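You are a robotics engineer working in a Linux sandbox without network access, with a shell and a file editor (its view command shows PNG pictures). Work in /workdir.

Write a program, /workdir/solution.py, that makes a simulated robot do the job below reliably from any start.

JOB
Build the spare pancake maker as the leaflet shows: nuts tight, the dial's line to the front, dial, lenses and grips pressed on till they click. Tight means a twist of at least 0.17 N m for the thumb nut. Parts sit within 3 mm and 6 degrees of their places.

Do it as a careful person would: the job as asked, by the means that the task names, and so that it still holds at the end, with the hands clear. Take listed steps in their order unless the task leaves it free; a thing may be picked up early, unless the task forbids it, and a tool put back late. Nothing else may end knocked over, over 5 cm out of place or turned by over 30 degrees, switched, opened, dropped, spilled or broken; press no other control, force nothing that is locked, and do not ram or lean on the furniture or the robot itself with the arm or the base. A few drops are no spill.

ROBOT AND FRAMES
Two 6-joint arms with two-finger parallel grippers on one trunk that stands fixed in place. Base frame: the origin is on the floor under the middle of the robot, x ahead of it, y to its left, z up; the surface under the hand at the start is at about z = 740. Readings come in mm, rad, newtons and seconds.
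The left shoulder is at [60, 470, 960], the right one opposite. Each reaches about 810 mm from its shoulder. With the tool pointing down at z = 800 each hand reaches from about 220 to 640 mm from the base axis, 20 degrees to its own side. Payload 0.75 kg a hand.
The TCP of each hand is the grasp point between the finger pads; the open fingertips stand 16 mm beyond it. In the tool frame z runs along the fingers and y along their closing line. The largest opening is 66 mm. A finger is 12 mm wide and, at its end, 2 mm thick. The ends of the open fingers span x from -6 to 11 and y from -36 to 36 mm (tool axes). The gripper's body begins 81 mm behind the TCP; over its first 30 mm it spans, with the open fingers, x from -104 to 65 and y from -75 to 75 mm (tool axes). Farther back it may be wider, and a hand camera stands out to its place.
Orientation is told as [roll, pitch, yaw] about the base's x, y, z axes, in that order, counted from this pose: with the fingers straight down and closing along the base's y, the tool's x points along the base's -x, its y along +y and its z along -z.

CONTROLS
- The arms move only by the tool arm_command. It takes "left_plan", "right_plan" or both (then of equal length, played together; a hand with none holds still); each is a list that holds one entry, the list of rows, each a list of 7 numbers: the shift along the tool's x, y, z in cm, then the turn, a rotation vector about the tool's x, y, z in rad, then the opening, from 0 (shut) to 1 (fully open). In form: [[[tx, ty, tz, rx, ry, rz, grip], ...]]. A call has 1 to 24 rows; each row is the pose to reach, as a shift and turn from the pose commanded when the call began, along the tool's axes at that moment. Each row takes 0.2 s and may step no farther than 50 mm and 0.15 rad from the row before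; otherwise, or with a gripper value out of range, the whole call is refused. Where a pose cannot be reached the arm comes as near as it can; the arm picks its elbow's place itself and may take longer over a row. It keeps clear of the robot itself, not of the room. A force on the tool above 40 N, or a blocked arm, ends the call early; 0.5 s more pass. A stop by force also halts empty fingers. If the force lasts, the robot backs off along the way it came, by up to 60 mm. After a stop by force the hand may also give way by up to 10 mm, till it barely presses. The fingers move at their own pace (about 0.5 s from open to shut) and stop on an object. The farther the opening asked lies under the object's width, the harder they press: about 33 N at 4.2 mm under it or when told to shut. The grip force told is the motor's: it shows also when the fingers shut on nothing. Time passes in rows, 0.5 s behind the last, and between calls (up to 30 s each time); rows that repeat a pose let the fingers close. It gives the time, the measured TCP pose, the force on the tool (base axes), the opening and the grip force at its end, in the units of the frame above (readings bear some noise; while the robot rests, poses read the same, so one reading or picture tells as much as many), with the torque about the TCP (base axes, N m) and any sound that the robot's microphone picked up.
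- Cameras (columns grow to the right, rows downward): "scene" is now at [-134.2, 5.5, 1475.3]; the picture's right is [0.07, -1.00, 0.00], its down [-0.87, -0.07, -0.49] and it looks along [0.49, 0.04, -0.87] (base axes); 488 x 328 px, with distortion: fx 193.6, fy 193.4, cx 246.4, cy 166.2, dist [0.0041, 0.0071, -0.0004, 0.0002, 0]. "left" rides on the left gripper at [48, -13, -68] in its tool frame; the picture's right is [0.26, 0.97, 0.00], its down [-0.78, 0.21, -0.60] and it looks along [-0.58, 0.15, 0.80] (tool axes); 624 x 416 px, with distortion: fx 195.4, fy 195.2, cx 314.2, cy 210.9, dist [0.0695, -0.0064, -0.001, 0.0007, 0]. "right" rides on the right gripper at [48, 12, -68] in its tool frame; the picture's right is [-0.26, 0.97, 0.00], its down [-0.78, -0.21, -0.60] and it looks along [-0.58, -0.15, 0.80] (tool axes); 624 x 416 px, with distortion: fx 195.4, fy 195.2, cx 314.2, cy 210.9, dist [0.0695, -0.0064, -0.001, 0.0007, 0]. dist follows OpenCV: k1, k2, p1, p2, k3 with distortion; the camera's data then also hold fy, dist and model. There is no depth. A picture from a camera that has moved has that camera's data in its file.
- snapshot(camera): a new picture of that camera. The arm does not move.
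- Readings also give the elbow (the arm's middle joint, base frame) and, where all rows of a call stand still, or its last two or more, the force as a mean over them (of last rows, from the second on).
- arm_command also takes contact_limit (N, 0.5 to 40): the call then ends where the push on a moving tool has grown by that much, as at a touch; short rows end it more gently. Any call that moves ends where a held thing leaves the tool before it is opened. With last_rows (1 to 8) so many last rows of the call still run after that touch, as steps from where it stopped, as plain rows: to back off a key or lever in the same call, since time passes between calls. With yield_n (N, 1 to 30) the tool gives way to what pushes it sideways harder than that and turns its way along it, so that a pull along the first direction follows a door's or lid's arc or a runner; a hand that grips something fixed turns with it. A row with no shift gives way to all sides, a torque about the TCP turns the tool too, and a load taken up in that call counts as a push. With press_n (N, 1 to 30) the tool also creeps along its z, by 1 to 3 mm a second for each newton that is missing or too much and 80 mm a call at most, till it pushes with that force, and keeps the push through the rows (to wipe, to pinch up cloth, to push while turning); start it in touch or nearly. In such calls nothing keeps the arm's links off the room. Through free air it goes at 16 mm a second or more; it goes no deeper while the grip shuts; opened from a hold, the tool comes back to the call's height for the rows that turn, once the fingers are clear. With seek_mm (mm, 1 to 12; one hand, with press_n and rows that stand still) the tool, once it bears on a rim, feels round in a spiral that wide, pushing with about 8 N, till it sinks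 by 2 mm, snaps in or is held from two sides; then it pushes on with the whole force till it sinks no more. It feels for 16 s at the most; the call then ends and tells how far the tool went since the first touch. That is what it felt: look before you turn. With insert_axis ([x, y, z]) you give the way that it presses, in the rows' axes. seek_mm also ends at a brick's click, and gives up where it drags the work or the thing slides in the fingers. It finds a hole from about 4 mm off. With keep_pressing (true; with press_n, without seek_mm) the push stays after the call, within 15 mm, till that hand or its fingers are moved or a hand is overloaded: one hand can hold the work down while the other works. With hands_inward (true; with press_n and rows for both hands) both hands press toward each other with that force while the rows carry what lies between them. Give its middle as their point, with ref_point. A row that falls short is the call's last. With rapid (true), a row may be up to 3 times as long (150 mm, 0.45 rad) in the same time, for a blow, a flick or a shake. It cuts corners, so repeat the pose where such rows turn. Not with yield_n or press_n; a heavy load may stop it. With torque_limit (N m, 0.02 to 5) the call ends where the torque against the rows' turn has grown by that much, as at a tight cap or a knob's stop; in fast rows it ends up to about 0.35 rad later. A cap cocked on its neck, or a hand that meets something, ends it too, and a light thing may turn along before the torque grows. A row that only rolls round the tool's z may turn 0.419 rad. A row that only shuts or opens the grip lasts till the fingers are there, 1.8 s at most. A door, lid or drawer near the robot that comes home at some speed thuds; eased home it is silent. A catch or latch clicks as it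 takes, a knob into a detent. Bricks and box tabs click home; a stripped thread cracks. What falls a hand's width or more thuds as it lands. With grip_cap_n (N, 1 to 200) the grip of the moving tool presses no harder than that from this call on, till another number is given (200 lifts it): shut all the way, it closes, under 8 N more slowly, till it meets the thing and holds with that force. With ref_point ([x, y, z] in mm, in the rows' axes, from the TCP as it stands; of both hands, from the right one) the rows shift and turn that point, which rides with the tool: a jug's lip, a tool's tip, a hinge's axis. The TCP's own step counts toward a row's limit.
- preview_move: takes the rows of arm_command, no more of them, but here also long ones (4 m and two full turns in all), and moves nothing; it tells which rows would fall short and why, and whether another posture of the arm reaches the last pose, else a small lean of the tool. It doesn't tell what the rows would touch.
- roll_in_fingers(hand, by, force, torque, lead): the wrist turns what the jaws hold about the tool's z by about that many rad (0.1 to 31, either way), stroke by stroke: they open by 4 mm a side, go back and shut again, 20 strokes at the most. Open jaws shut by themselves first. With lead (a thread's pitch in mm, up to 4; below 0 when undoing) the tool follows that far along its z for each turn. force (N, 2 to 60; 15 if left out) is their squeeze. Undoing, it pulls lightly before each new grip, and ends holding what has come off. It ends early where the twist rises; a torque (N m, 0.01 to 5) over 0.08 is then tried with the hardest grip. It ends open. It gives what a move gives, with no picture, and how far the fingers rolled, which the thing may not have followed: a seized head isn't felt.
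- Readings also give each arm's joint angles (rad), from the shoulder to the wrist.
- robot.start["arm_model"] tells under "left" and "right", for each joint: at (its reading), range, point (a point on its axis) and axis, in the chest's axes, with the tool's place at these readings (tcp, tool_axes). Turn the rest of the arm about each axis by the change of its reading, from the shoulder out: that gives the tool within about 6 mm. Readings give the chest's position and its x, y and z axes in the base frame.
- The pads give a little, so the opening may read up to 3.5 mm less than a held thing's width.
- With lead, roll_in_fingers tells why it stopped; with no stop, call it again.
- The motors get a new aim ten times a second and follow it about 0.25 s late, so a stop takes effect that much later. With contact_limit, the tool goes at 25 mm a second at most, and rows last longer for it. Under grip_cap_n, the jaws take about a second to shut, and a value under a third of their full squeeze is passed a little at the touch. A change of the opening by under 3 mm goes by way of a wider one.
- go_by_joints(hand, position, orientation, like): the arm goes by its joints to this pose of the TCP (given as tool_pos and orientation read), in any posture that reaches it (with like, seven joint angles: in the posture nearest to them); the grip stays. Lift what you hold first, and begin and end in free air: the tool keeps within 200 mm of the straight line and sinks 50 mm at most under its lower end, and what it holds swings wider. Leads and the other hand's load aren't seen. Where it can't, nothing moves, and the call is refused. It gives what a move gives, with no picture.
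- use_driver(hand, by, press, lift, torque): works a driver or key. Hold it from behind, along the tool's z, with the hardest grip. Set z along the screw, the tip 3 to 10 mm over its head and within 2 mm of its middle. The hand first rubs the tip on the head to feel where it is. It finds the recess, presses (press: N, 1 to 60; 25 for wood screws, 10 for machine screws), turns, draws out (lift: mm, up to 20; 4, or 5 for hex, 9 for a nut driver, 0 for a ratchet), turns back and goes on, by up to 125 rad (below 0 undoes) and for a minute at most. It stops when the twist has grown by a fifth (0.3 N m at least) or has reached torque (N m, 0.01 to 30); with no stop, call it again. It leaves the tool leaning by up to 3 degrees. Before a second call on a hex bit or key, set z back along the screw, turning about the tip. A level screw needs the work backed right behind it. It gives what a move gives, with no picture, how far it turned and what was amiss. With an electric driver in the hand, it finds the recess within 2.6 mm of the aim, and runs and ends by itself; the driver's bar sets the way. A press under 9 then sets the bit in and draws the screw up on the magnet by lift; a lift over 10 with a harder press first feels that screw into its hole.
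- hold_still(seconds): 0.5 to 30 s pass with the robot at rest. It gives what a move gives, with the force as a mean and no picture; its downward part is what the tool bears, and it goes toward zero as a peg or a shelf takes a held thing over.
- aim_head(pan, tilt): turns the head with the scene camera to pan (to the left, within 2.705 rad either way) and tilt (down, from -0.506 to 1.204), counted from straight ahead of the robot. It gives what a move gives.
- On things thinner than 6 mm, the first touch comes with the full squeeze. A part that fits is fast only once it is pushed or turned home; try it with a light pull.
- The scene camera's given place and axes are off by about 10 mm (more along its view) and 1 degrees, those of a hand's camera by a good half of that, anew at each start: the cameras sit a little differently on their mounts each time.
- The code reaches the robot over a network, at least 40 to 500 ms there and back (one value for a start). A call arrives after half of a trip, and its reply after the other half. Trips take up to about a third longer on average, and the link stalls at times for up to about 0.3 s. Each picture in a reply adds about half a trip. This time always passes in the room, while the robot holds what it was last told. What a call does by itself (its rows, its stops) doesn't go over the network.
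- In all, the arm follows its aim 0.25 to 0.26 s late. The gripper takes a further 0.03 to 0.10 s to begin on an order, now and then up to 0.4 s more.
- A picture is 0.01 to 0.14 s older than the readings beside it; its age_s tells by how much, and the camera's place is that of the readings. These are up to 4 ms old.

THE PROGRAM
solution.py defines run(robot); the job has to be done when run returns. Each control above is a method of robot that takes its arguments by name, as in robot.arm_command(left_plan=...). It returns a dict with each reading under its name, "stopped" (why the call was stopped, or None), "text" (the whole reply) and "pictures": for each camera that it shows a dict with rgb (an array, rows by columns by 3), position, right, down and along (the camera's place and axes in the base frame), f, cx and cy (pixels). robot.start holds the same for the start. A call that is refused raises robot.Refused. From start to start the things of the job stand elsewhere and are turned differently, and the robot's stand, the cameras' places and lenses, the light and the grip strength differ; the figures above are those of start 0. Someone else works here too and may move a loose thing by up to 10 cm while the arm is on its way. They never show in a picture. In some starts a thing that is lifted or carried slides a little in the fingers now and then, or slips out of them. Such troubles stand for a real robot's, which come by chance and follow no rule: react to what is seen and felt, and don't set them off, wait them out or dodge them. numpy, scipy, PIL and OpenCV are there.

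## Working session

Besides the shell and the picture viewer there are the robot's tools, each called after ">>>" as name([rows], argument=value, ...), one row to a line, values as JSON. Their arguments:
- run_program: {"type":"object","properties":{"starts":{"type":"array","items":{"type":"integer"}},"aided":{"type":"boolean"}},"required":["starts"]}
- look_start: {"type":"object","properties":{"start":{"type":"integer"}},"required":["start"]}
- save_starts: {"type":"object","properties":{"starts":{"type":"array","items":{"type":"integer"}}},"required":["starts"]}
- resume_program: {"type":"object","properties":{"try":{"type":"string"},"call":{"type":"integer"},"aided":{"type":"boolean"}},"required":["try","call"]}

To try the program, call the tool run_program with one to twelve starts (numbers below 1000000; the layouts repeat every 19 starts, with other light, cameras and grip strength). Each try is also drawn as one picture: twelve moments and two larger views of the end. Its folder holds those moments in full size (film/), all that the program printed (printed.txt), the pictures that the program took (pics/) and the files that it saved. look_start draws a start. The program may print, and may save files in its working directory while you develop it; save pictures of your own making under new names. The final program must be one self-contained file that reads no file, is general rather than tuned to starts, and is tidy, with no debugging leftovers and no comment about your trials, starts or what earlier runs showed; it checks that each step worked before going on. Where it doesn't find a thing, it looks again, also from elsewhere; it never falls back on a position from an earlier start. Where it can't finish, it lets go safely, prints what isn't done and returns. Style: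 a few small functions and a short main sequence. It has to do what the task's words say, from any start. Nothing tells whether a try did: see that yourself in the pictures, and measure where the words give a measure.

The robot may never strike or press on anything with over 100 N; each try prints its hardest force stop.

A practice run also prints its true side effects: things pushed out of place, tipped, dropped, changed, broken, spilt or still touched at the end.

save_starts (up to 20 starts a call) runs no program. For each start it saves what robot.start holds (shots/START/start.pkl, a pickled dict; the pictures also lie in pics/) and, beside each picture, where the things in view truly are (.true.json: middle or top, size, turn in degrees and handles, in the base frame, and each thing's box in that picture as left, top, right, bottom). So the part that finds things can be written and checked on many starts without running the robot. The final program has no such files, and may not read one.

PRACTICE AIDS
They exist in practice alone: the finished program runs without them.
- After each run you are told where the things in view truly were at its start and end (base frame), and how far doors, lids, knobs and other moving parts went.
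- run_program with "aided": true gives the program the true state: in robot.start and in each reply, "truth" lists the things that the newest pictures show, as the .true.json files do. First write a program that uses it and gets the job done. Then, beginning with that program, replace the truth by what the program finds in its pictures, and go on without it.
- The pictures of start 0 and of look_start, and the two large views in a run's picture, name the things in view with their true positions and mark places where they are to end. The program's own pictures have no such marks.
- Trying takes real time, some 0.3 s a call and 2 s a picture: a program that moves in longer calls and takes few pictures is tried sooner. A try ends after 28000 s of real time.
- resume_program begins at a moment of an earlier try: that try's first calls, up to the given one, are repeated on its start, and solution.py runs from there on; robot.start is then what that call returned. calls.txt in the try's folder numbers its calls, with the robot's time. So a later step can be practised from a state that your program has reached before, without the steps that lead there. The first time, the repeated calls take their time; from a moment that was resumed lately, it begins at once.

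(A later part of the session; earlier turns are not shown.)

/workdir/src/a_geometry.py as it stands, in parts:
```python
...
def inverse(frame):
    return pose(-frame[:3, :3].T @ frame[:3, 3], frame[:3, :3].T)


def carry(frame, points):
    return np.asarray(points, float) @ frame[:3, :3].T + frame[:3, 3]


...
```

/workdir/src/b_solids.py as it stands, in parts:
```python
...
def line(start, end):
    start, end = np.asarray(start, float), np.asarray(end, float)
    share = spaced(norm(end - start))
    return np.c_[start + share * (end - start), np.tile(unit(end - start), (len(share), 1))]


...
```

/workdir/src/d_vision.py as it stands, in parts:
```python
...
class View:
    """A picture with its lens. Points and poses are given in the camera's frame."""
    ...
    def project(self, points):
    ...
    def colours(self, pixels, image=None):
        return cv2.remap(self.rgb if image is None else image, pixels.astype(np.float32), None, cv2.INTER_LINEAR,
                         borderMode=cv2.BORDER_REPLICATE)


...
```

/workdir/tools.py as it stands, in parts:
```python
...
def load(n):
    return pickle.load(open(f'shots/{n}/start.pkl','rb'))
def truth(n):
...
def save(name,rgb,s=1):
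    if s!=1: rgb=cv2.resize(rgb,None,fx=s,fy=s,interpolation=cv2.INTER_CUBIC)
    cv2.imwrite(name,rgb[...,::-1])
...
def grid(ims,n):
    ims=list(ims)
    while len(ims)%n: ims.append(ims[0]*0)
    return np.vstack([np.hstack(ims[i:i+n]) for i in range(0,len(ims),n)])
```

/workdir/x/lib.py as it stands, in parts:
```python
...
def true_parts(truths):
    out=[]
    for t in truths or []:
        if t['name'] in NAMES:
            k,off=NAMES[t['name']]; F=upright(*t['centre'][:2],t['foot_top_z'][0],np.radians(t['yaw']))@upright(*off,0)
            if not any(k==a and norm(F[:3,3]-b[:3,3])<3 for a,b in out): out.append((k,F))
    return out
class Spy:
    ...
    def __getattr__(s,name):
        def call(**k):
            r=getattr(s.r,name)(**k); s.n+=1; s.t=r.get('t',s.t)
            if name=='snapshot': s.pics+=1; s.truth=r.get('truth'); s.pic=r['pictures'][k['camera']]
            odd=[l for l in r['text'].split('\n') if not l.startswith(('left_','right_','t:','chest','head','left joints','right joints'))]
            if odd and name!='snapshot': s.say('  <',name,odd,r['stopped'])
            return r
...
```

>>> run_program(starts=[0,3,7,10], aided=true)

```text
start 0: the program ran to its end; ended at 471 s after 261 calls; force stops 0; side effects: none; picture: runs/019_start0/film.png
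truly, at the start (base frame, mm): pancake maker housing middle [508.0, -20.0, 769.0], turned -80.0 degrees; thermostat middle [377.0, 190.0, 760.0], turned -145.0 degrees; heat fuse middle [557.0, 317.0, 748.0], turned -18.0 degrees; control cover middle [313.0, 360.0, 758.0], turned 109.0 degrees; heat shield middle [543.0, 201.0, 752.0], turned -102.0 degrees; insulator middle [464.0, -252.0, 753.0], turned 27.0 degrees; insulator middle [383.0, -213.0, 753.0], turned 105.0 degrees; insulator middle [309.0, -55.0, 753.0], turned 167.0 degrees; heating element middle [467.0, 440.0, 764.0], turned -107.0 degrees; hot plate middle [634.0, -365.0, 755.0], turned 96.0 degrees; heat dial middle [318.0, 266.0, 748.0], turned -73.0 degrees; red lens middle [422.0, 257.0, 748.0], turned -8.0 degrees; green lens middle [303.0, 167.0, 748.0], turned -110.0 degrees; thumb nut middle [322.0, 124.0, 747.0], turned 114.0 degrees; handle grip middle [404.0, -276.0, 757.0], turned -100.0 degrees; thumb nut middle [438.0, -196.0, 747.0], turned -64.0 degrees
truly, at the end (base frame, mm): pancake maker housing middle [335.0, -48.0, 769.0], turned -4.0 degrees; thermostat middle [377.0, 190.0, 760.0], turned -145.0 degrees; heat fuse middle [557.0, 317.0, 748.0], turned -18.0 degrees; control cover middle [313.0, 360.0, 758.0], turned 109.0 degrees; heat shield middle [338.0, -16.0, 762.0], turned -124.0 degrees; insulator middle [297.0, -35.0, 766.0], turned -11.0 degrees; insulator middle [374.0, -42.0, 766.0], turned 40.0 degrees; insulator middle [340.0, 28.0, 766.0], turned 48.0 degrees; heating element middle [335.0, -31.0, 775.0], turned -3.0 degrees; hot plate middle [589.0, -121.0, 755.0], turned 53.0 degrees; heat dial middle [318.0, 266.0, 748.0], turned -73.0 degrees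; green lens middle [303.0, 167.0, 748.0], turned -110.0 degrees; thumb nut middle [322.0, 124.0, 747.0], turned 114.0 degrees; handle grip middle [404.0, -276.0, 757.0], turned -100.0 degrees; thumb nut middle [438.0, -196.0, 747.0], turned -64.0 degrees; handle grip middle [280.0, -243.0, 757.0], turned -63.0 degrees
the insulator is not where it was
the plate is not where it was
CRASH Lost('the plate is not where it was')

start 3: the program ran to its end; ended at 553 s after 311 calls; force stops 0; side effects: pm bead2 is still touched; picture: runs/019_start3/film.png
truly, at the start (base frame, mm): pancake maker housing middle [450.0, 71.0, 769.0], turned -178.0 degrees; thermostat middle [318.0, 449.0, 760.0], turned 3.0 degrees; heat fuse middle [385.0, 524.0, 748.0], turned -2.0 degrees; control cover middle [296.0, 353.0, 758.0], turned -107.0 degrees; heat shield middle [576.0, 321.0, 752.0], turned 31.0 degrees; insulator middle [336.0, -265.0, 753.0], turned 81.0 degrees; insulator middle [388.0, -104.0, 753.0], turned -76.0 degrees; insulator middle [315.0, -201.0, 753.0], turned -78.0 degrees; heating element middle [492.0, 532.0, 764.0], turned -86.0 degrees; hot plate middle [532.0, -282.0, 755.0], turned -166.0 degrees; heat dial middle [441.0, 252.0, 748.0], turned -154.0 degrees; red lens middle [279.0, 241.0, 748.0], turned -116.0 degrees; green lens middle [355.0, 247.0, 748.0], turned -140.0 degrees; thumb nut middle [284.0, 107.0, 747.0], turned -56.0 degrees; handle grip middle [297.0, -63.0, 757.0], turned -1.0 degrees; thumb nut middle [315.0, 30.0, 747.0], turned -72.0 degrees
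truly, at the end (base frame, mm): pancake maker housing middle [337.0, 88.0, 769.0], turned -175.0 degrees; thermostat middle [318.0, 449.0, 760.0], turned 3.0 degrees; heat fuse middle [385.0, 524.0, 748.0], turned -2.0 degrees; control cover middle [296.0, 353.0, 758.0], turned -107.0 degrees; heat shield middle [340.0, 56.0, 762.0], turned -55.0 degrees; insulator middle [376.0, 82.0, 766.0], turned -65.0 degrees; insulator middle [343.0, 12.0, 766.0], turned -27.0 degrees; insulator middle [299.0, 75.0, 784.0], turned 80.0 degrees; heating element middle [492.0, 532.0, 764.0], turned -86.0 degrees; hot plate middle [532.0, -282.0, 755.0], turned -166.0 degrees; heat dial middle [441.0, 252.0, 748.0], turned -154.0 degrees; red lens middle [279.0, 241.0, 748.0], turned -116.0 degrees; green lens middle [355.0, 247.0, 748.0], turned -140.0 degrees; thumb nut middle [452.0, 323.0, 747.0], turned -12.0 degrees; handle grip middle [376.0, 300.0, 757.0], turned -177.0 degrees; thumb nut middle [505.0, 247.0, 747.0], turned -74.0 degrees
the nut is not where it was
the nut is not where it was
the insulator is not where it was
the insulator does not go in
CRASH SystemError('too many troubles')

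start 7: the program ran to its end; ended at 104 s after 38 calls; force stops 0; side effects: none; picture: runs/019_start7/film.png
truly, at the start (base frame, mm): pancake maker housing middle [500.0, -20.0, 769.0], turned -94.0 degrees; thermostat middle [383.0, 242.0, 760.0], turned 162.0 degrees; heat fuse middle [366.0, 116.0, 748.0], turned -175.0 degrees; control cover middle [310.0, 353.0, 758.0], turned -93.0 degrees; heat shield middle [581.0, 225.0, 752.0], turned 64.0 degrees; insulator middle [321.0, -283.0, 753.0], turned 85.0 degrees; insulator middle [633.0, -172.0, 753.0], turned 162.0 degrees; insulator middle [378.0, -396.0, 753.0], turned 148.0 degrees; heating element middle [500.0, 413.0, 764.0], turned -93.0 degrees; hot plate middle [557.0, -320.0, 755.0], turned 5.0 degrees; heat dial middle [307.0, 206.0, 748.0], turned 135.0 degrees; red lens middle [272.0, 137.0, 748.0], turned 113.0 degrees; green lens middle [393.0, 175.0, 748.0], turned 4.0 degrees; thumb nut middle [331.0, 27.0, 747.0], turned -71.0 degrees; handle grip middle [272.0, -89.0, 757.0], turned -96.0 degrees; thumb nut middle [294.0, -38.0, 747.0], turned 64.0 degrees
truly, at the end (base frame, mm): pancake maker housing middle [500.0, -20.0, 769.0], turned -94.0 degrees; thermostat middle [383.0, 242.0, 760.0], turned 162.0 degrees; heat fuse middle [366.0, 116.0, 748.0], turned -175.0 degrees; control cover middle [310.0, 353.0, 758.0], turned -93.0 degrees; heat shield middle [581.0, 225.0, 752.0], turned 64.0 degrees; insulator middle [321.0, -283.0, 753.0], turned 85.0 degrees; insulator middle [633.0, -172.0, 753.0], turned 162.0 degrees; insulator middle [378.0, -396.0, 753.0], turned 148.0 degrees; heating element middle [500.0, 413.0, 764.0], turned -93.0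 degrees; hot plate middle [557.0, -320.0, 755.0], turned 5.0 degrees; heat dial middle [307.0, 206.0, 748.0], turned 135.0 degrees; red lens middle [272.0, 137.0, 748.0], turned 113.0 degrees; green lens middle [393.0, 175.0, 748.0], turned 4.0 degrees; thumb nut middle [331.0, 27.0, 747.0], turned -71.0 degrees; handle grip middle [272.0, -89.0, 757.0], turned -96.0 degrees; thumb nut middle [294.0, -38.0, 747.0], turned 64.0 degrees
CRASH IndexError('list index out of range')

start 10: the program ran to its end; ended at 699 s after 326 calls; force stops 0; side effects: pm plate is still touched; picture: runs/019_start10/film.png
truly, at the start (base frame, mm): pancake maker housing middle [465.0, 36.0, 769.0], turned -91.0 degrees; thermostat middle [389.0, 189.0, 760.0], turned -20.0 degrees; heat fuse middle [417.0, 384.0, 748.0], turned 9.0 degrees; control cover middle [330.0, 290.0, 758.0], turned 159.0 degrees; heat shield middle [537.0, 257.0, 752.0], turned -94.0 degrees; insulator middle [370.0, -132.0, 753.0], turned 66.0 degrees; insulator middle [582.0, -107.0, 753.0], turned 75.0 degrees; insulator middle [505.0, -167.0, 753.0], turned -90.0 degrees; heating element middle [538.0, 441.0, 764.0], turned -104.0 degrees; hot plate middle [542.0, -364.0, 755.0], turned -74.0 degrees; heat dial middle [329.0, 176.0, 748.0], turned 178.0 degrees; red lens middle [278.0, 152.0, 748.0], turned -95.0 degrees; green lens middle [284.0, 84.0, 748.0], turned -128.0 degrees; thumb nut middle [298.0, 26.0, 747.0], turned 165.0 degrees; handle grip middle [370.0, -207.0, 757.0], turned -60.0 degrees; thumb nut middle [295.0, -98.0, 747.0], turned 57.0 degrees
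truly, at the end (base frame, mm): pancake maker housing middle [368.0, -36.0, 769.0], turned -91.0 degrees; thermostat middle [389.0, 189.0, 760.0], turned -20.0 degrees; heat fuse middle [417.0, 384.0, 748.0], turned 9.0 degrees; control cover middle [330.0, 290.0, 758.0], turned 159.0 degrees; heat shield middle [399.0, -36.0, 762.0], turned 149.0 degrees; insulator middle [444.0, -37.0, 766.0], turned -144.0 degrees; insulator middle [377.0, -74.0, 766.0], turned 131.0 degrees; insulator middle [377.0, 3.0, 766.0], turned -164.0 degrees; heating element middle [388.0, -35.0, 775.0], turned -90.0 degrees; hot plate middle [605.0, -346.0, 768.0], turned -177.0 degrees; heat dial middle [329.0, 176.0, 748.0], turned 178.0 degrees; thumb nut middle [461.0, 201.0, 747.0], turned -141.0 degrees; handle grip middle [370.0, -207.0, 757.0], turned -60.0 degrees; thumb nut middle [313.0, -155.0, 747.0], turned 61.0 degrees; handle grip middle [286.0, -212.0, 757.0], turned -161.0 degrees; element rest middle [550.0, 438.0, 750.0], turned -104.0 degrees
the right arm stopped: stopped in row 7 (right hand): the held thing left the tool; the commanded pose is now the measured one
the plate is not where it was
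CRASH Lost('the plate is not where it was')
```

```bash
cd /workdir; for s in 0 3 10; do echo "=========== $s"; grep -E "FINAL|TROUBLE|== |\] housing|opening|  < " runs/019_start$s/trace.txt | sed 's/np.float64//g; s/array//g; s/  */ /g' | cut -c1-190; done; tail -22 runs/019_start7/trace.txt | grep -v "^  *[~^]" | cut -c1-160
```

```text
=========== 0
[30 p12 78s] == relay ('insulator', 'right', (5.6), ([319. , -49.1, 739.8]), '->', ([ 465., -325., 740.]), 'lean', 0)
[33 p13 85s] !!!! TROUBLE the insulator is not where it was ['run', 'advance', 'move_housing', 'relay', 'pick', 'grasp', 'track']
[39 p16 97s] == relay ('insulator', 'right', (4.4), ([368.9, -96.3, 740. ]), '->', ([ 465., -325., 740.]), 'lean', 0)
[45 p18 108s] opening 30.4
[55 p21 124s] == drag_housing ('housing', 'left', (13.9), ([548.5, -5.3, 740. ]), '->', ([346.8, -6.6, 740. ]), 'lean', 7)
[68 p23 146s] opening 4.4
[81 p24 178s] housing [349.3 -12.4 739.9] -3.38477097273164 [346.8 -6.6 740. ] -79.1423780440008 1.0309688123985998
[81 p24 178s] == fit_part ('shield', 'left', (2.2), ([548.7, 210.3, 740.2]), '->', ([ 0., 0., 10.]), 'lean', 0)
[94 p26 198s] opening 24.8
[113 p30 227s] FINAL shield [0.4 0.3 0.3] [-0.2 -0.1 -0.1] truth (([ 0.8, 0.1, 10. ]), -120, 0) wall 412 cpu 25
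[113 p30 227s] == fit_part ('insulator', 'right', (3.1), ([ 463.9, -324.4, 740. ]), '->', ([ 0., 45., 12.]), 'lean', 0)
[123 p32 245s] opening 30.2
[150 p38 283s] FINAL insulator [ 0.1 -0.9 0.3] [-0.5 0.1 0. ] truth (([-0.3, 44.2, 13. ]), 52, 0) wall 496 cpu 28
[150 p38 283s] == fit_part ('insulator', 'right', (2.2), ([ 475.9, -243.9, 740. ]), '->', ([-39. , -22.5, 12. ]), 'lean', 0)
[160 p40 300s] opening 32.5
[178 p44 326s] FINAL insulator [0.1 0.5 0.4] [-0.5 -0.3 0. ] truth (([-38.8, -21.7, 13. ]), -8, 0) wall 558 cpu 30
[178 p44 326s] == fit_part ('insulator', 'right', (2.3), ([ 395.5, -205.4, 739.9]), '->', ([ 39. , -22.5, 12. ]), 'lean', 0)
[185 p46 338s] opening 32.8
[205 p50 368s] FINAL insulator [ 0.1 -0.8 1.4] [-0.5 -0.5 -0. ] truth (([ 38.5, -23.3, 13. ]), 44, 0) wall 628 cpu 32
[205 p50 368s] == fit_part ('element', 'left', (2.7), ([482. , 444.8, 759.8]), '->', ([ 0. , 0. , 29.5]), 'lean', 0)
[216 p52 387s] opening 7.1
[234 p56 414s] FINAL element [-1.2 -1.7 0.9] [-0.5 -0.3 1. ] truth (([-1.4, -2.5, 31. ]), 1, 0) wall 690 cpu 34
[234 p56 414s] == fit_part ('plate', 'right', (3.8), ([ 648. , -354.5, 739.5]), '->', ([ 0., 0., 42.]), 'lean', 14)
[245 p58 433s] opening 11.3
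[250 p60 446s] !!!! TROUBLE the plate is not where it was ['run', 'advance', 'fit_part', 'lower', 'check_view', 'track']
 spy.say('!!!! TROUBLE',t,[f.name for f in traceback.extract_tb(t.__traceback__) if not f.name.endswith('2') and f.name!='g']); return rec(b,t)
=========== 3
[30 p12 83s] == fit_part ('shield', 'left', (3.0), ([584.9, 324.5, 740.2]), '->', ([ 0., 0., 10.]), 'lean', 7)
[42 p14 104s] opening 24.8
[59 p18 130s] FINAL shield [ 0.4 -0.3 0.3] [-0. 0.4 -0.3] truth (([ 1.1, -1. , 10. ]), 120, 0) wall 242 cpu 25
[59 p18 130s] == relay ('grip', 'left', (5.4), ([307.3, -59.4, 740.1]), '->', ([390., 300., 740.]), 'lean', 7)
[68 p20 145s] opening 24.2
[79 p23 165s] == relay ('nut', 'left', (3.9), ([324.8, 33.2, 739.7]), '->', ([515., 250., 740.]), 'lean', 0)
[87 p25 178s] opening 22.6
[97 p28 193s] !!!! TROUBLE the nut is not where it was ['run', 'advance', 'move_housing', 'relay', 'put_down', 'track']
[101 p30 202s] == relay ('nut', 'left', (3.8), ([294.4, 110.3, 739.9]), '->', ([465., 325., 740.]), 'lean', 0)
[109 p32 216s] opening 23.0
[119 p35 231s] !!!! TROUBLE the nut is not where it was ['run', 'advance', 'move_housing', 'relay', 'put_down', 'track']
[123 p37 240s] == drag_housing ('housing', 'left', (3.0), ([459.7, 42.9, 739.8]), '->', ([348.8, 52.3, 740. ]), 'lean', 0)
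[131 p39 255s] opening 4.4
[144 p40 276s] housing [348.6 55.4 740. ] -175.23872305645241 [348.8 52.3 740. ] -178.28615300605782 -177.34543292800365
[144 p40 276s] == fit_part ('insulator', 'right', (2.4), ([ 398.1, -101.2, 740.5]), '->', ([ 0., 45., 12.]), 'lean', 0)
[155 p42 296s] opening 32.0
[172 p46 322s] FINAL insulator [ 0. -0. 1.2] [-0.3 0.1 -0. ] truth (([-0.3, 44.3, 13. ]), 147, 0) wall 556 cpu 36
[172 p46 322s] == fit_part ('insulator', 'left', (4.6), ([539.8, 104.7, 740. ]), '->', ([-39. , -22.5, 12. ]), 'lean', 14)
[177 p47 336s] !!!! TROUBLE the insulator is not where it was ['run', 'advance', 'fit_part', 'pick', 'grasp', 'track']
[199 p56 388s] == fit_part ('insulator', 'right', (6.0), ([ 347.2, -263.3, 740.3]), '->', ([-39. , -22.5, 12. ]), 'lean', 21)
[206 p58 399s] opening 32.2
[224 p62 429s] FINAL insulator [0.4 0.6 0.7] [ 0.3 -0.2 -0. ] truth (([-39.3, -22.5, 13. ]), 110, 0) wall 697 cpu 45
[224 p62 429s] == fit_part ('insulator', 'right', (3.8), ([ 326.1, -199.1, 740. ]), '->', ([ 39. , -22.5, 12. ]), 'lean', 7)
[233 p64 444s] opening 31.8
=========== 10
[30 p12 90s] == fit_part ('shield', 'left', (4.1), ([539.7, 256.2, 740. ]), '->', ([ 0., 0., 10.]), 'lean', 14)
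[39 p14 112s] opening 25.1
[90 p23 208s] FINAL shield [-0.1 0.8 0.3] [-0.1 -0.1 -0.3] truth (([ 0.4, 0. , 10. ]), -120, 0) wall 386 cpu 21
[90 p23 208s] == relay ('insulator', 'right', (4.5), ([ 371.7, -132.3, 739.9]), '->', ([ 440., -200., 740.]), 'lean', 0)
[99 p25 231s] opening 30.8
[109 p28 249s] == relay ('nut', 'left', (3.7), ([300.3, 25.1, 740. ]), '->', ([465., 200., 740.]), 'lean', 0)
[117 p30 268s] opening 22.7
[127 p33 286s] == relay ('nut', 'right', (3.2), ([297.1, -97.3, 739.6]), '->', ([ 315., -150., 740.]), 'lean', 0)
[136 p35 307s] opening 23.1
[146 p38 324s] == drag_housing ('housing', 'right', (12.1), ([497.4, 37.8, 739.8]), '->', ([402.6, -37.3, 740. ]), 'lean', 0)
[154 p40 342s] opening 4.0
[167 p41 368s] housing [400.9 -37.5 740. ] -90.75632810822309 [402.6 -37.3 740. ] -91.07527104261257 -92.66433876167206
[167 p41 368s] == fit_part ('insulator', 'right', (3.0), ([ 439.5, -200.3, 740. ]), '->', ([ 0., 45., 12.]), 'lean', 0)
[174 p43 384s] opening 32.8
[210 p49 452s] FINAL insulator [ 0.4 -0.2 1.1] [-0.3 0.2 -0. ] truth (([-0.3, 45. , 13. ]), -52, 0) wall 712 cpu 29
[210 p49 452s] == fit_part ('insulator', 'right', (2.7), ([ 506.3, -167.4, 740.2]), '->', ([-39. , -22.5, 12. ]), 'lean', 0)
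[219 p51 473s] opening 31.7
[236 p55 505s] FINAL insulator [-0.4 0.4 1.1] [-0.1 -0.4 -0. ] truth (([-40.2, -22.7, 13. ]), -73, 0) wall 784 cpu 31
[236 p55 505s] == fit_part ('insulator', 'right', (6.1), ([ 583.5, -108.1, 740. ]), '->', ([ 39. , -22.5, 12. ]), 'lean', 21)
[247 p57 528s] opening 31.9
[248 p57 531s] < arm_command ['stopped in row 7 (right hand): the held thing left the tool; the commanded pose is now the measured one'] stopped in row 7 (right hand): the held thing left th
[248 p57 531s] !!!! TROUBLE the right arm stopped: stopped in row 7 (right hand): the held thing left the tool; the commanded pose is now the measured one ['run', 'advance', 'fit_part', 'pic
[257 p59 550s] == fit_part ('insulator', 'right', (6.0), ([ 581.6, -111.1, 740. ]), '->', ([ 39. , -22.5, 12. ]), 'lean', 21)
[266 p61 570s] opening 31.0
[281 p65 598s] FINAL insulator [ 0.3 -0.7 1.3] [ 0.1 -0. -0. ] truth (([ 38.9, -23.3, 13. ]), -139, 0) wall 910 cpu 34
[281 p65 598s] == fit_part ('element', 'left', (3.1), ([552.5, 437.3, 759.8]), '->', ([ 0. , 0. , 29.5]), 'lean', 0)
[291 p67 621s] opening 7.9
[307 p71 650s] FINAL element [-0.9 0.4 0.7] [-0.1 -0.1 -0.5] truth (([-1.6, 0.5, 31. ]), 1, 0) wall 1012 cpu 36
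[307 p71 650s] == fit_part ('plate', 'right', (1.4), ([ 541.6, -366.3, 739.5]), '->', ([ 0., 0., 42.]), 'lean', 0)
[317 p73 673s] opening 11.7
[322 p75 686s] !!!! TROUBLE the plate is not where it was ['run', 'advance', 'fit_part', 'lower', 'check_view', 'track']
 spy.say('!!!! TROUBLE',t,[f.name for f in traceback.extract_tb(t.__traceback__) if not f.name.endswith('2') and f.name!='g']); return rec(b,t)
[38 p15 104s]   see red lens ok q=0.90 n=28 chi=0 [-0.9 -0.4 -0. ] [-0.   0.   0.5]
[38 p15 104s] found red lens [270.2 135.7 740. ] 0
[38 p15 104s] #### CALL 38 step 6 shield
[38 p15 104s] Traceback (most recent call last):
  File "solution.py", line 1788, in run
    try: tweak(spy,G); main(spy)
  File "solution.py", line 1654, in run
    if advance(bench, steps):
  File "solution.py", line 1750, in adv2
    save_state(spy,b); spy.say('#### CALL',spy.n,'step',LEAFLET.index(steps[0]),steps[0].kind); return adv(b,steps)
  File "solution.py", line 1610, in advance
    move_housing(bench, steps, *move)
  File "solution.py", line 1591, in move_housing
    step = [step for step in steps if step.kind == part.kind][bench.loose(part.kind).index(part)]
IndexError: list index out of range

[38 p15 104s] END wall 173 cpu 21
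```

```bash
cd /workdir; export OMP_NUM_THREADS=1; for s in 0 10; do awk '/fit_part \(.plate/{f=1} f' runs/019_start$s/trace.txt | sed 's/np.float64//g; s/array//g; s/  */ /g' | cut -c1-170 | grep -v "^ " | head -32; done; SZ=624,416 S=0.95 N=3 python show.py 019:0 58 59 60; cp v/a.png v/b.png;  SZ=624,416 S=0.95 N=3 python show.py 019:10 73 74 75; python -c "
from tools import *
import cv2, numpy as np
cv2.imwrite('v/a.png',np.vstack([cv2.imread('v/b.png'),cv2.imread('v/a.png')]))"
```

```text
[234 p56 414s] == fit_part ('plate', 'right', (3.8), ([ 648. , -354.5, 739.5]), '->', ([ 0., 0., 42.]), 'lean', 14)
[234 p56 414s] - pick
[234 p56 414s] - grasp
[234 p56 414s] - park
[238 p57 424s] see plate ok q=0.58 n=248 chi=4 [-1.2 -1.1 0.3] [-0.1 0. -0. ]
[240 p57 427s] settle 2 [ 4.6 -1.4 -31.5] -> [ 0.2 -1.2 1.5] [ 0.2 -0.4 0.1] bias [-0.2 1.5 -4.4 1.5 -3.5 -0.8]
[241 p58 427s] see plate ok q=0.60 n=166 chi=1 [ 0.2 -0. 0.1] [-0. -0. -0.]
[241 p58 427s] settle 0 [-0. -1. -0.5] -> [-0. -1. -0.5] [ 0.3 -0.4 0.1] bias [-0.2 1.5 -4.4 1.5 -3.5 -0.8]
[244 p58 432s] settle 2 [-0.6 -1.2 -0.9] -> [-0.7 0.3 -0.7] [ 0.3 -0.2 0.2] bias [-1.3 1.4 -3.4 0.6 -4.2 -1. ]
[245 p58 433s] opening 11.3
[247 p59 436s] see plate NO q=0.30 n=134 chi=6 [-1. 1.5 -0.5] [-0.9 -0.2 1.2]
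[247 p59 436s] see plate NO q=0.49 n=134 chi=7 [-0.9 6.9 -3.5] [6.9 1.1 3.6]
[247 p59 436s] see plate ok q=0.60 n=138 chi=4 [ -2.2 -0.9 -14.1] [-0.7 5.7 1.1]
[247 p59 436s] in hand [ -2. 0.3 -14.4 -0.8 5.4 1.3] 12.2
[247 p59 436s] - lower
[249 p59 446s] - check_view
[250 p60 446s] see housing ok q=0.86 n=72 chi=18 [-2.3 2.7 1. ] [ 0.1 -0.1 -0. ]
[250 p60 446s] see plate NO q=0.47 n=144 chi=2 [-0.1 0.1 -1.7] [ 0. 0.6 -0.2]
[250 p60 446s] see plate NO q=0.49 n=142 chi=1 [-0.3 0.5 -0.9] [ 0.3 0.9 -0.5]
[250 p60 446s] see plate NO q=0.45 n=137 chi=2 [-0.9 11.8 -2.3] [-4.2 2.5 6. ]
[250 p60 446s] !!!! TROUBLE the plate is not where it was ['run', 'advance', 'fit_part', 'lower', 'check_view', 'track']
[251 p60 449s] - put_down
[255 p61 463s] see plate ok q=0.54 n=152 chi=2 [-1. 13.8 -3.9] [3.1 1.8 6.1]
[256 p61 465s] settle 1 [ 2.6 -8.4 -26.8] -> [-2. -0.3 -1.5] [ 0.5 0.9 -0.9] bias [-1.6 1.7 -0.8 7.7 7.9 -2.5]
[257 p61 467s] TAP [-0.2 1.1 2.4]
[257 p61 467s] - let_go
[261 p62 471s] see plate NO q=0.16 n=293 chi=6 [-1.1 2.2 -1.5] [ 0.1 0.1 -0.9]
[261 p62 471s] see plate NO q=0.28 n=301 chi=20 [ 0. 10.7 -0.3] [ 0.1 -0. 3.5]
[261 p62 471s] see plate NO q=0.34 n=298 chi=10 [-3. 17.7 0.3] [-0. 0.1 6.8]
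[261 p62 471s] Traceback (most recent call last):
<run_path>.Lost: the plate is not where it was

[307 p71 650s] == fit_part ('plate', 'right', (1.4), ([ 541.6, -366.3, 739.5]), '->', ([ 0., 0., 42.]), 'lean', 0)
[307 p71 650s] - pick
[307 p71 650s] - grasp
[307 p71 650s] - park
[311 p72 661s] see plate ok q=0.57 n=175 chi=6 [ 1.3 -1.8 0.1] [-0. 0. 0.]
[314 p72 668s] settle 3 [ 4.3 3.2 -29. ] -> [-1.2 -0.4 -0.3] [-0.1 0.2 0.2] bias [ 0.1 1. -4. -0.5 0.5 2.1]
[315 p73 668s] see plate ok q=0.61 n=130 chi=15 [-0.3 -1.5 0.3] [-0. -0. 0.]
[315 p73 668s] settle 0 [ 0.3 -0.4 -2.1] -> [ 0.3 -0.4 -2.1] [-0. 0.3 0.3] bias [ 0.1 1. -4. -0.5 0.5 2.1]
[316 p73 671s] settle 0 [ 0.7 -0.4 -0.3] -> [ 0.7 -0.4 -0.3] [-0.1 -0.3 0.3] bias [ 0.1 0.6 -3.1 -0.5 -1.8 0.7]
[317 p73 673s] opening 11.7
[319 p74 676s] see plate NO q=0.39 n=100 chi=18 [-1.4 4. -0.4] [-0.6 -0.2 1.3]
[319 p74 676s] see plate ok q=0.61 n=85 chi=21 [-1.8 4.5 -2.9] [-15.2 0.2 2.4]
[319 p74 676s] in hand [ -1.8 5.8 -3.6 -15.1 0.3 2.7] 13.0
[319 p74 676s] - lower
[321 p74 686s] - check_view
[322 p75 686s] see housing ok q=0.80 n=47 chi=5 [-0.9 0.8 -0.3] [ 0. -0.1 0.4]
[322 p75 686s] see plate NO q=0.23 n=54 chi=3 [-0.1 -0.7 0.1] [-3. -0.3 0.5]
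[322 p75 686s] see plate NO q=0.27 n=49 chi=4 [-0.1 4.1 1.1] [-1.7 -0.8 3.3]
[322 p75 686s] see plate NO q=0.37 n=62 chi=9 [ 1.3 -31.5 -0.6] [-13.3 2.3 -13.4]
[322 p75 686s] !!!! TROUBLE the plate is not where it was ['run', 'advance', 'fit_part', 'lower', 'check_view', 'track']
[323 p75 690s] - put_down
[326 p76 699s] see plate NO q=0.15 n=51 chi=2 [ -0. -10.6 -10.7] [-10.6 2.5 -1.9]
[326 p76 699s] see plate NO q=0.20 n=63 chi=3 [ 0.8 -5. -4.9] [2.1 0.5 1.1]
[326 p76 699s] see plate NO q=0.21 n=55 chi=6 [-2.4 23.6 9.4] [-9.4 -1.8 15.5]
[326 p76 699s] Traceback (most recent call last):
<run_path>.Lost: the plate is not where it was

During handling of the above exception, another exception occurred:

Traceback (most recent call last):
<run_path>.Lost: the plate is not where it was
```

View /workdir/v/a.png

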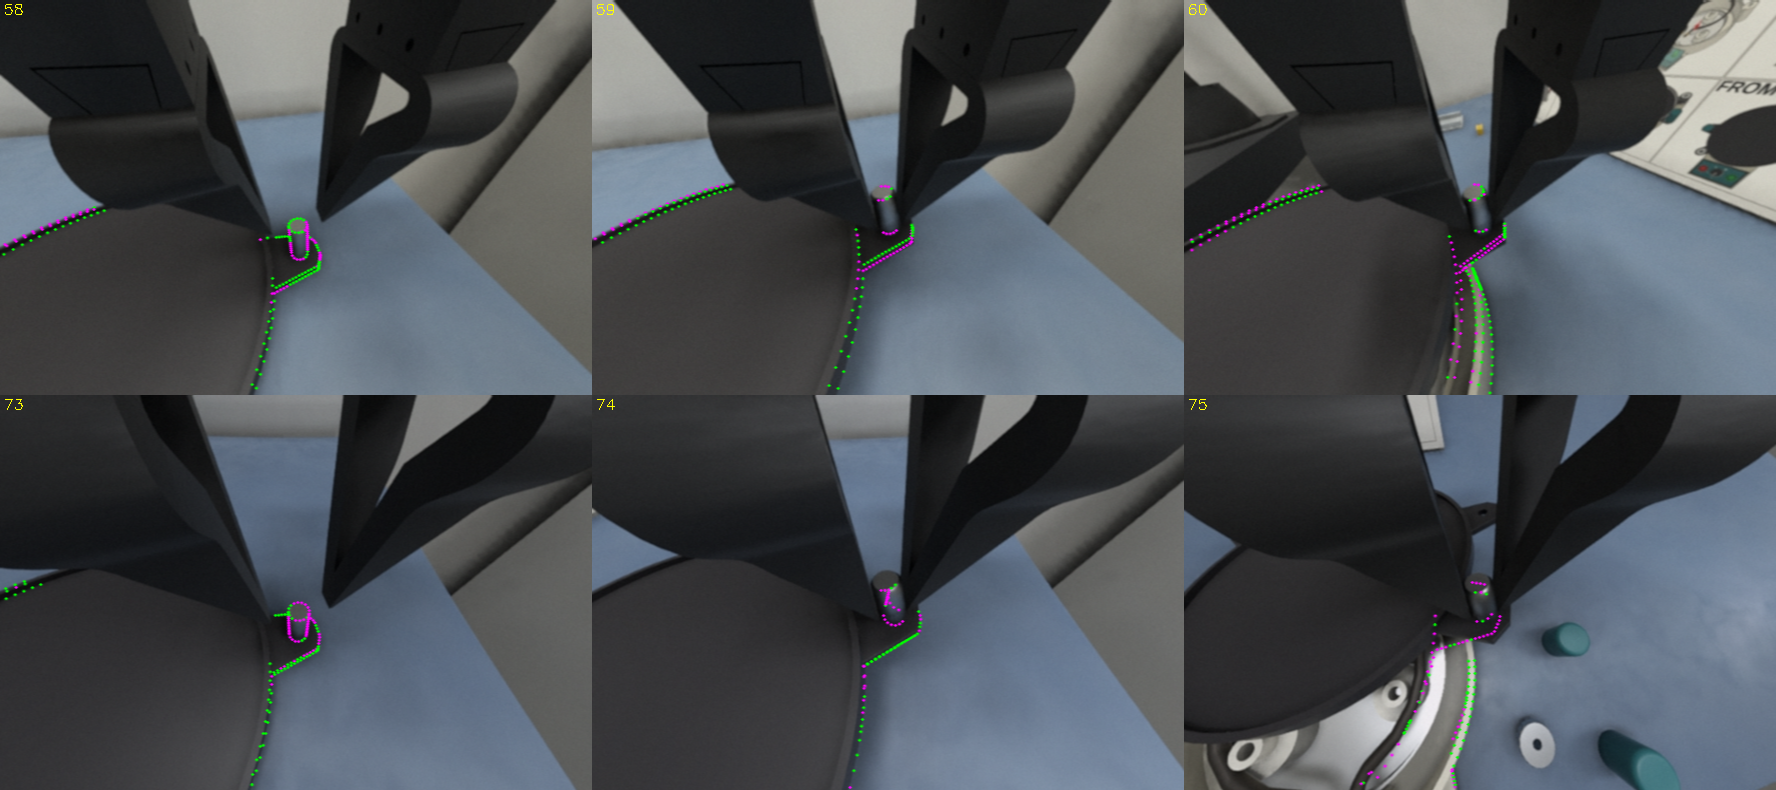

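```bash
cd /workdir; export OMP_NUM_THREADS=1
cat > t36.py <<'E'
from show import *
ims=[]
for n in range(19):
    s=load(n); v=View(s['pictures']['scene']); X,Y=np.meshgrid(np.arange(1050,150,-3.6),np.arange(750,-750,-3.6),indexing='ij')
    im=v.colours(v.project(carry(inverse(v.told),np.stack([X,Y,0*X+742],-1)))).astype(np.uint8).copy()
    for x in (400,600,800): cv2.line(im,(0,int((1050-x)/3.6)),(12,int((1050-x)/3.6)),(255,0,0),2)
    cv2.putText(im,str(n),(20,20),0,0.6,(255,255,0),2); ims.append(im)
    for t in truth(n):
        if not true_parts([t]) and 'rest' not in t['name']: print(n,t)
save('v/a.png',grid(ims,4))
E
python t36.py | cut -c1-200 | head
```

```text
(no output)
```

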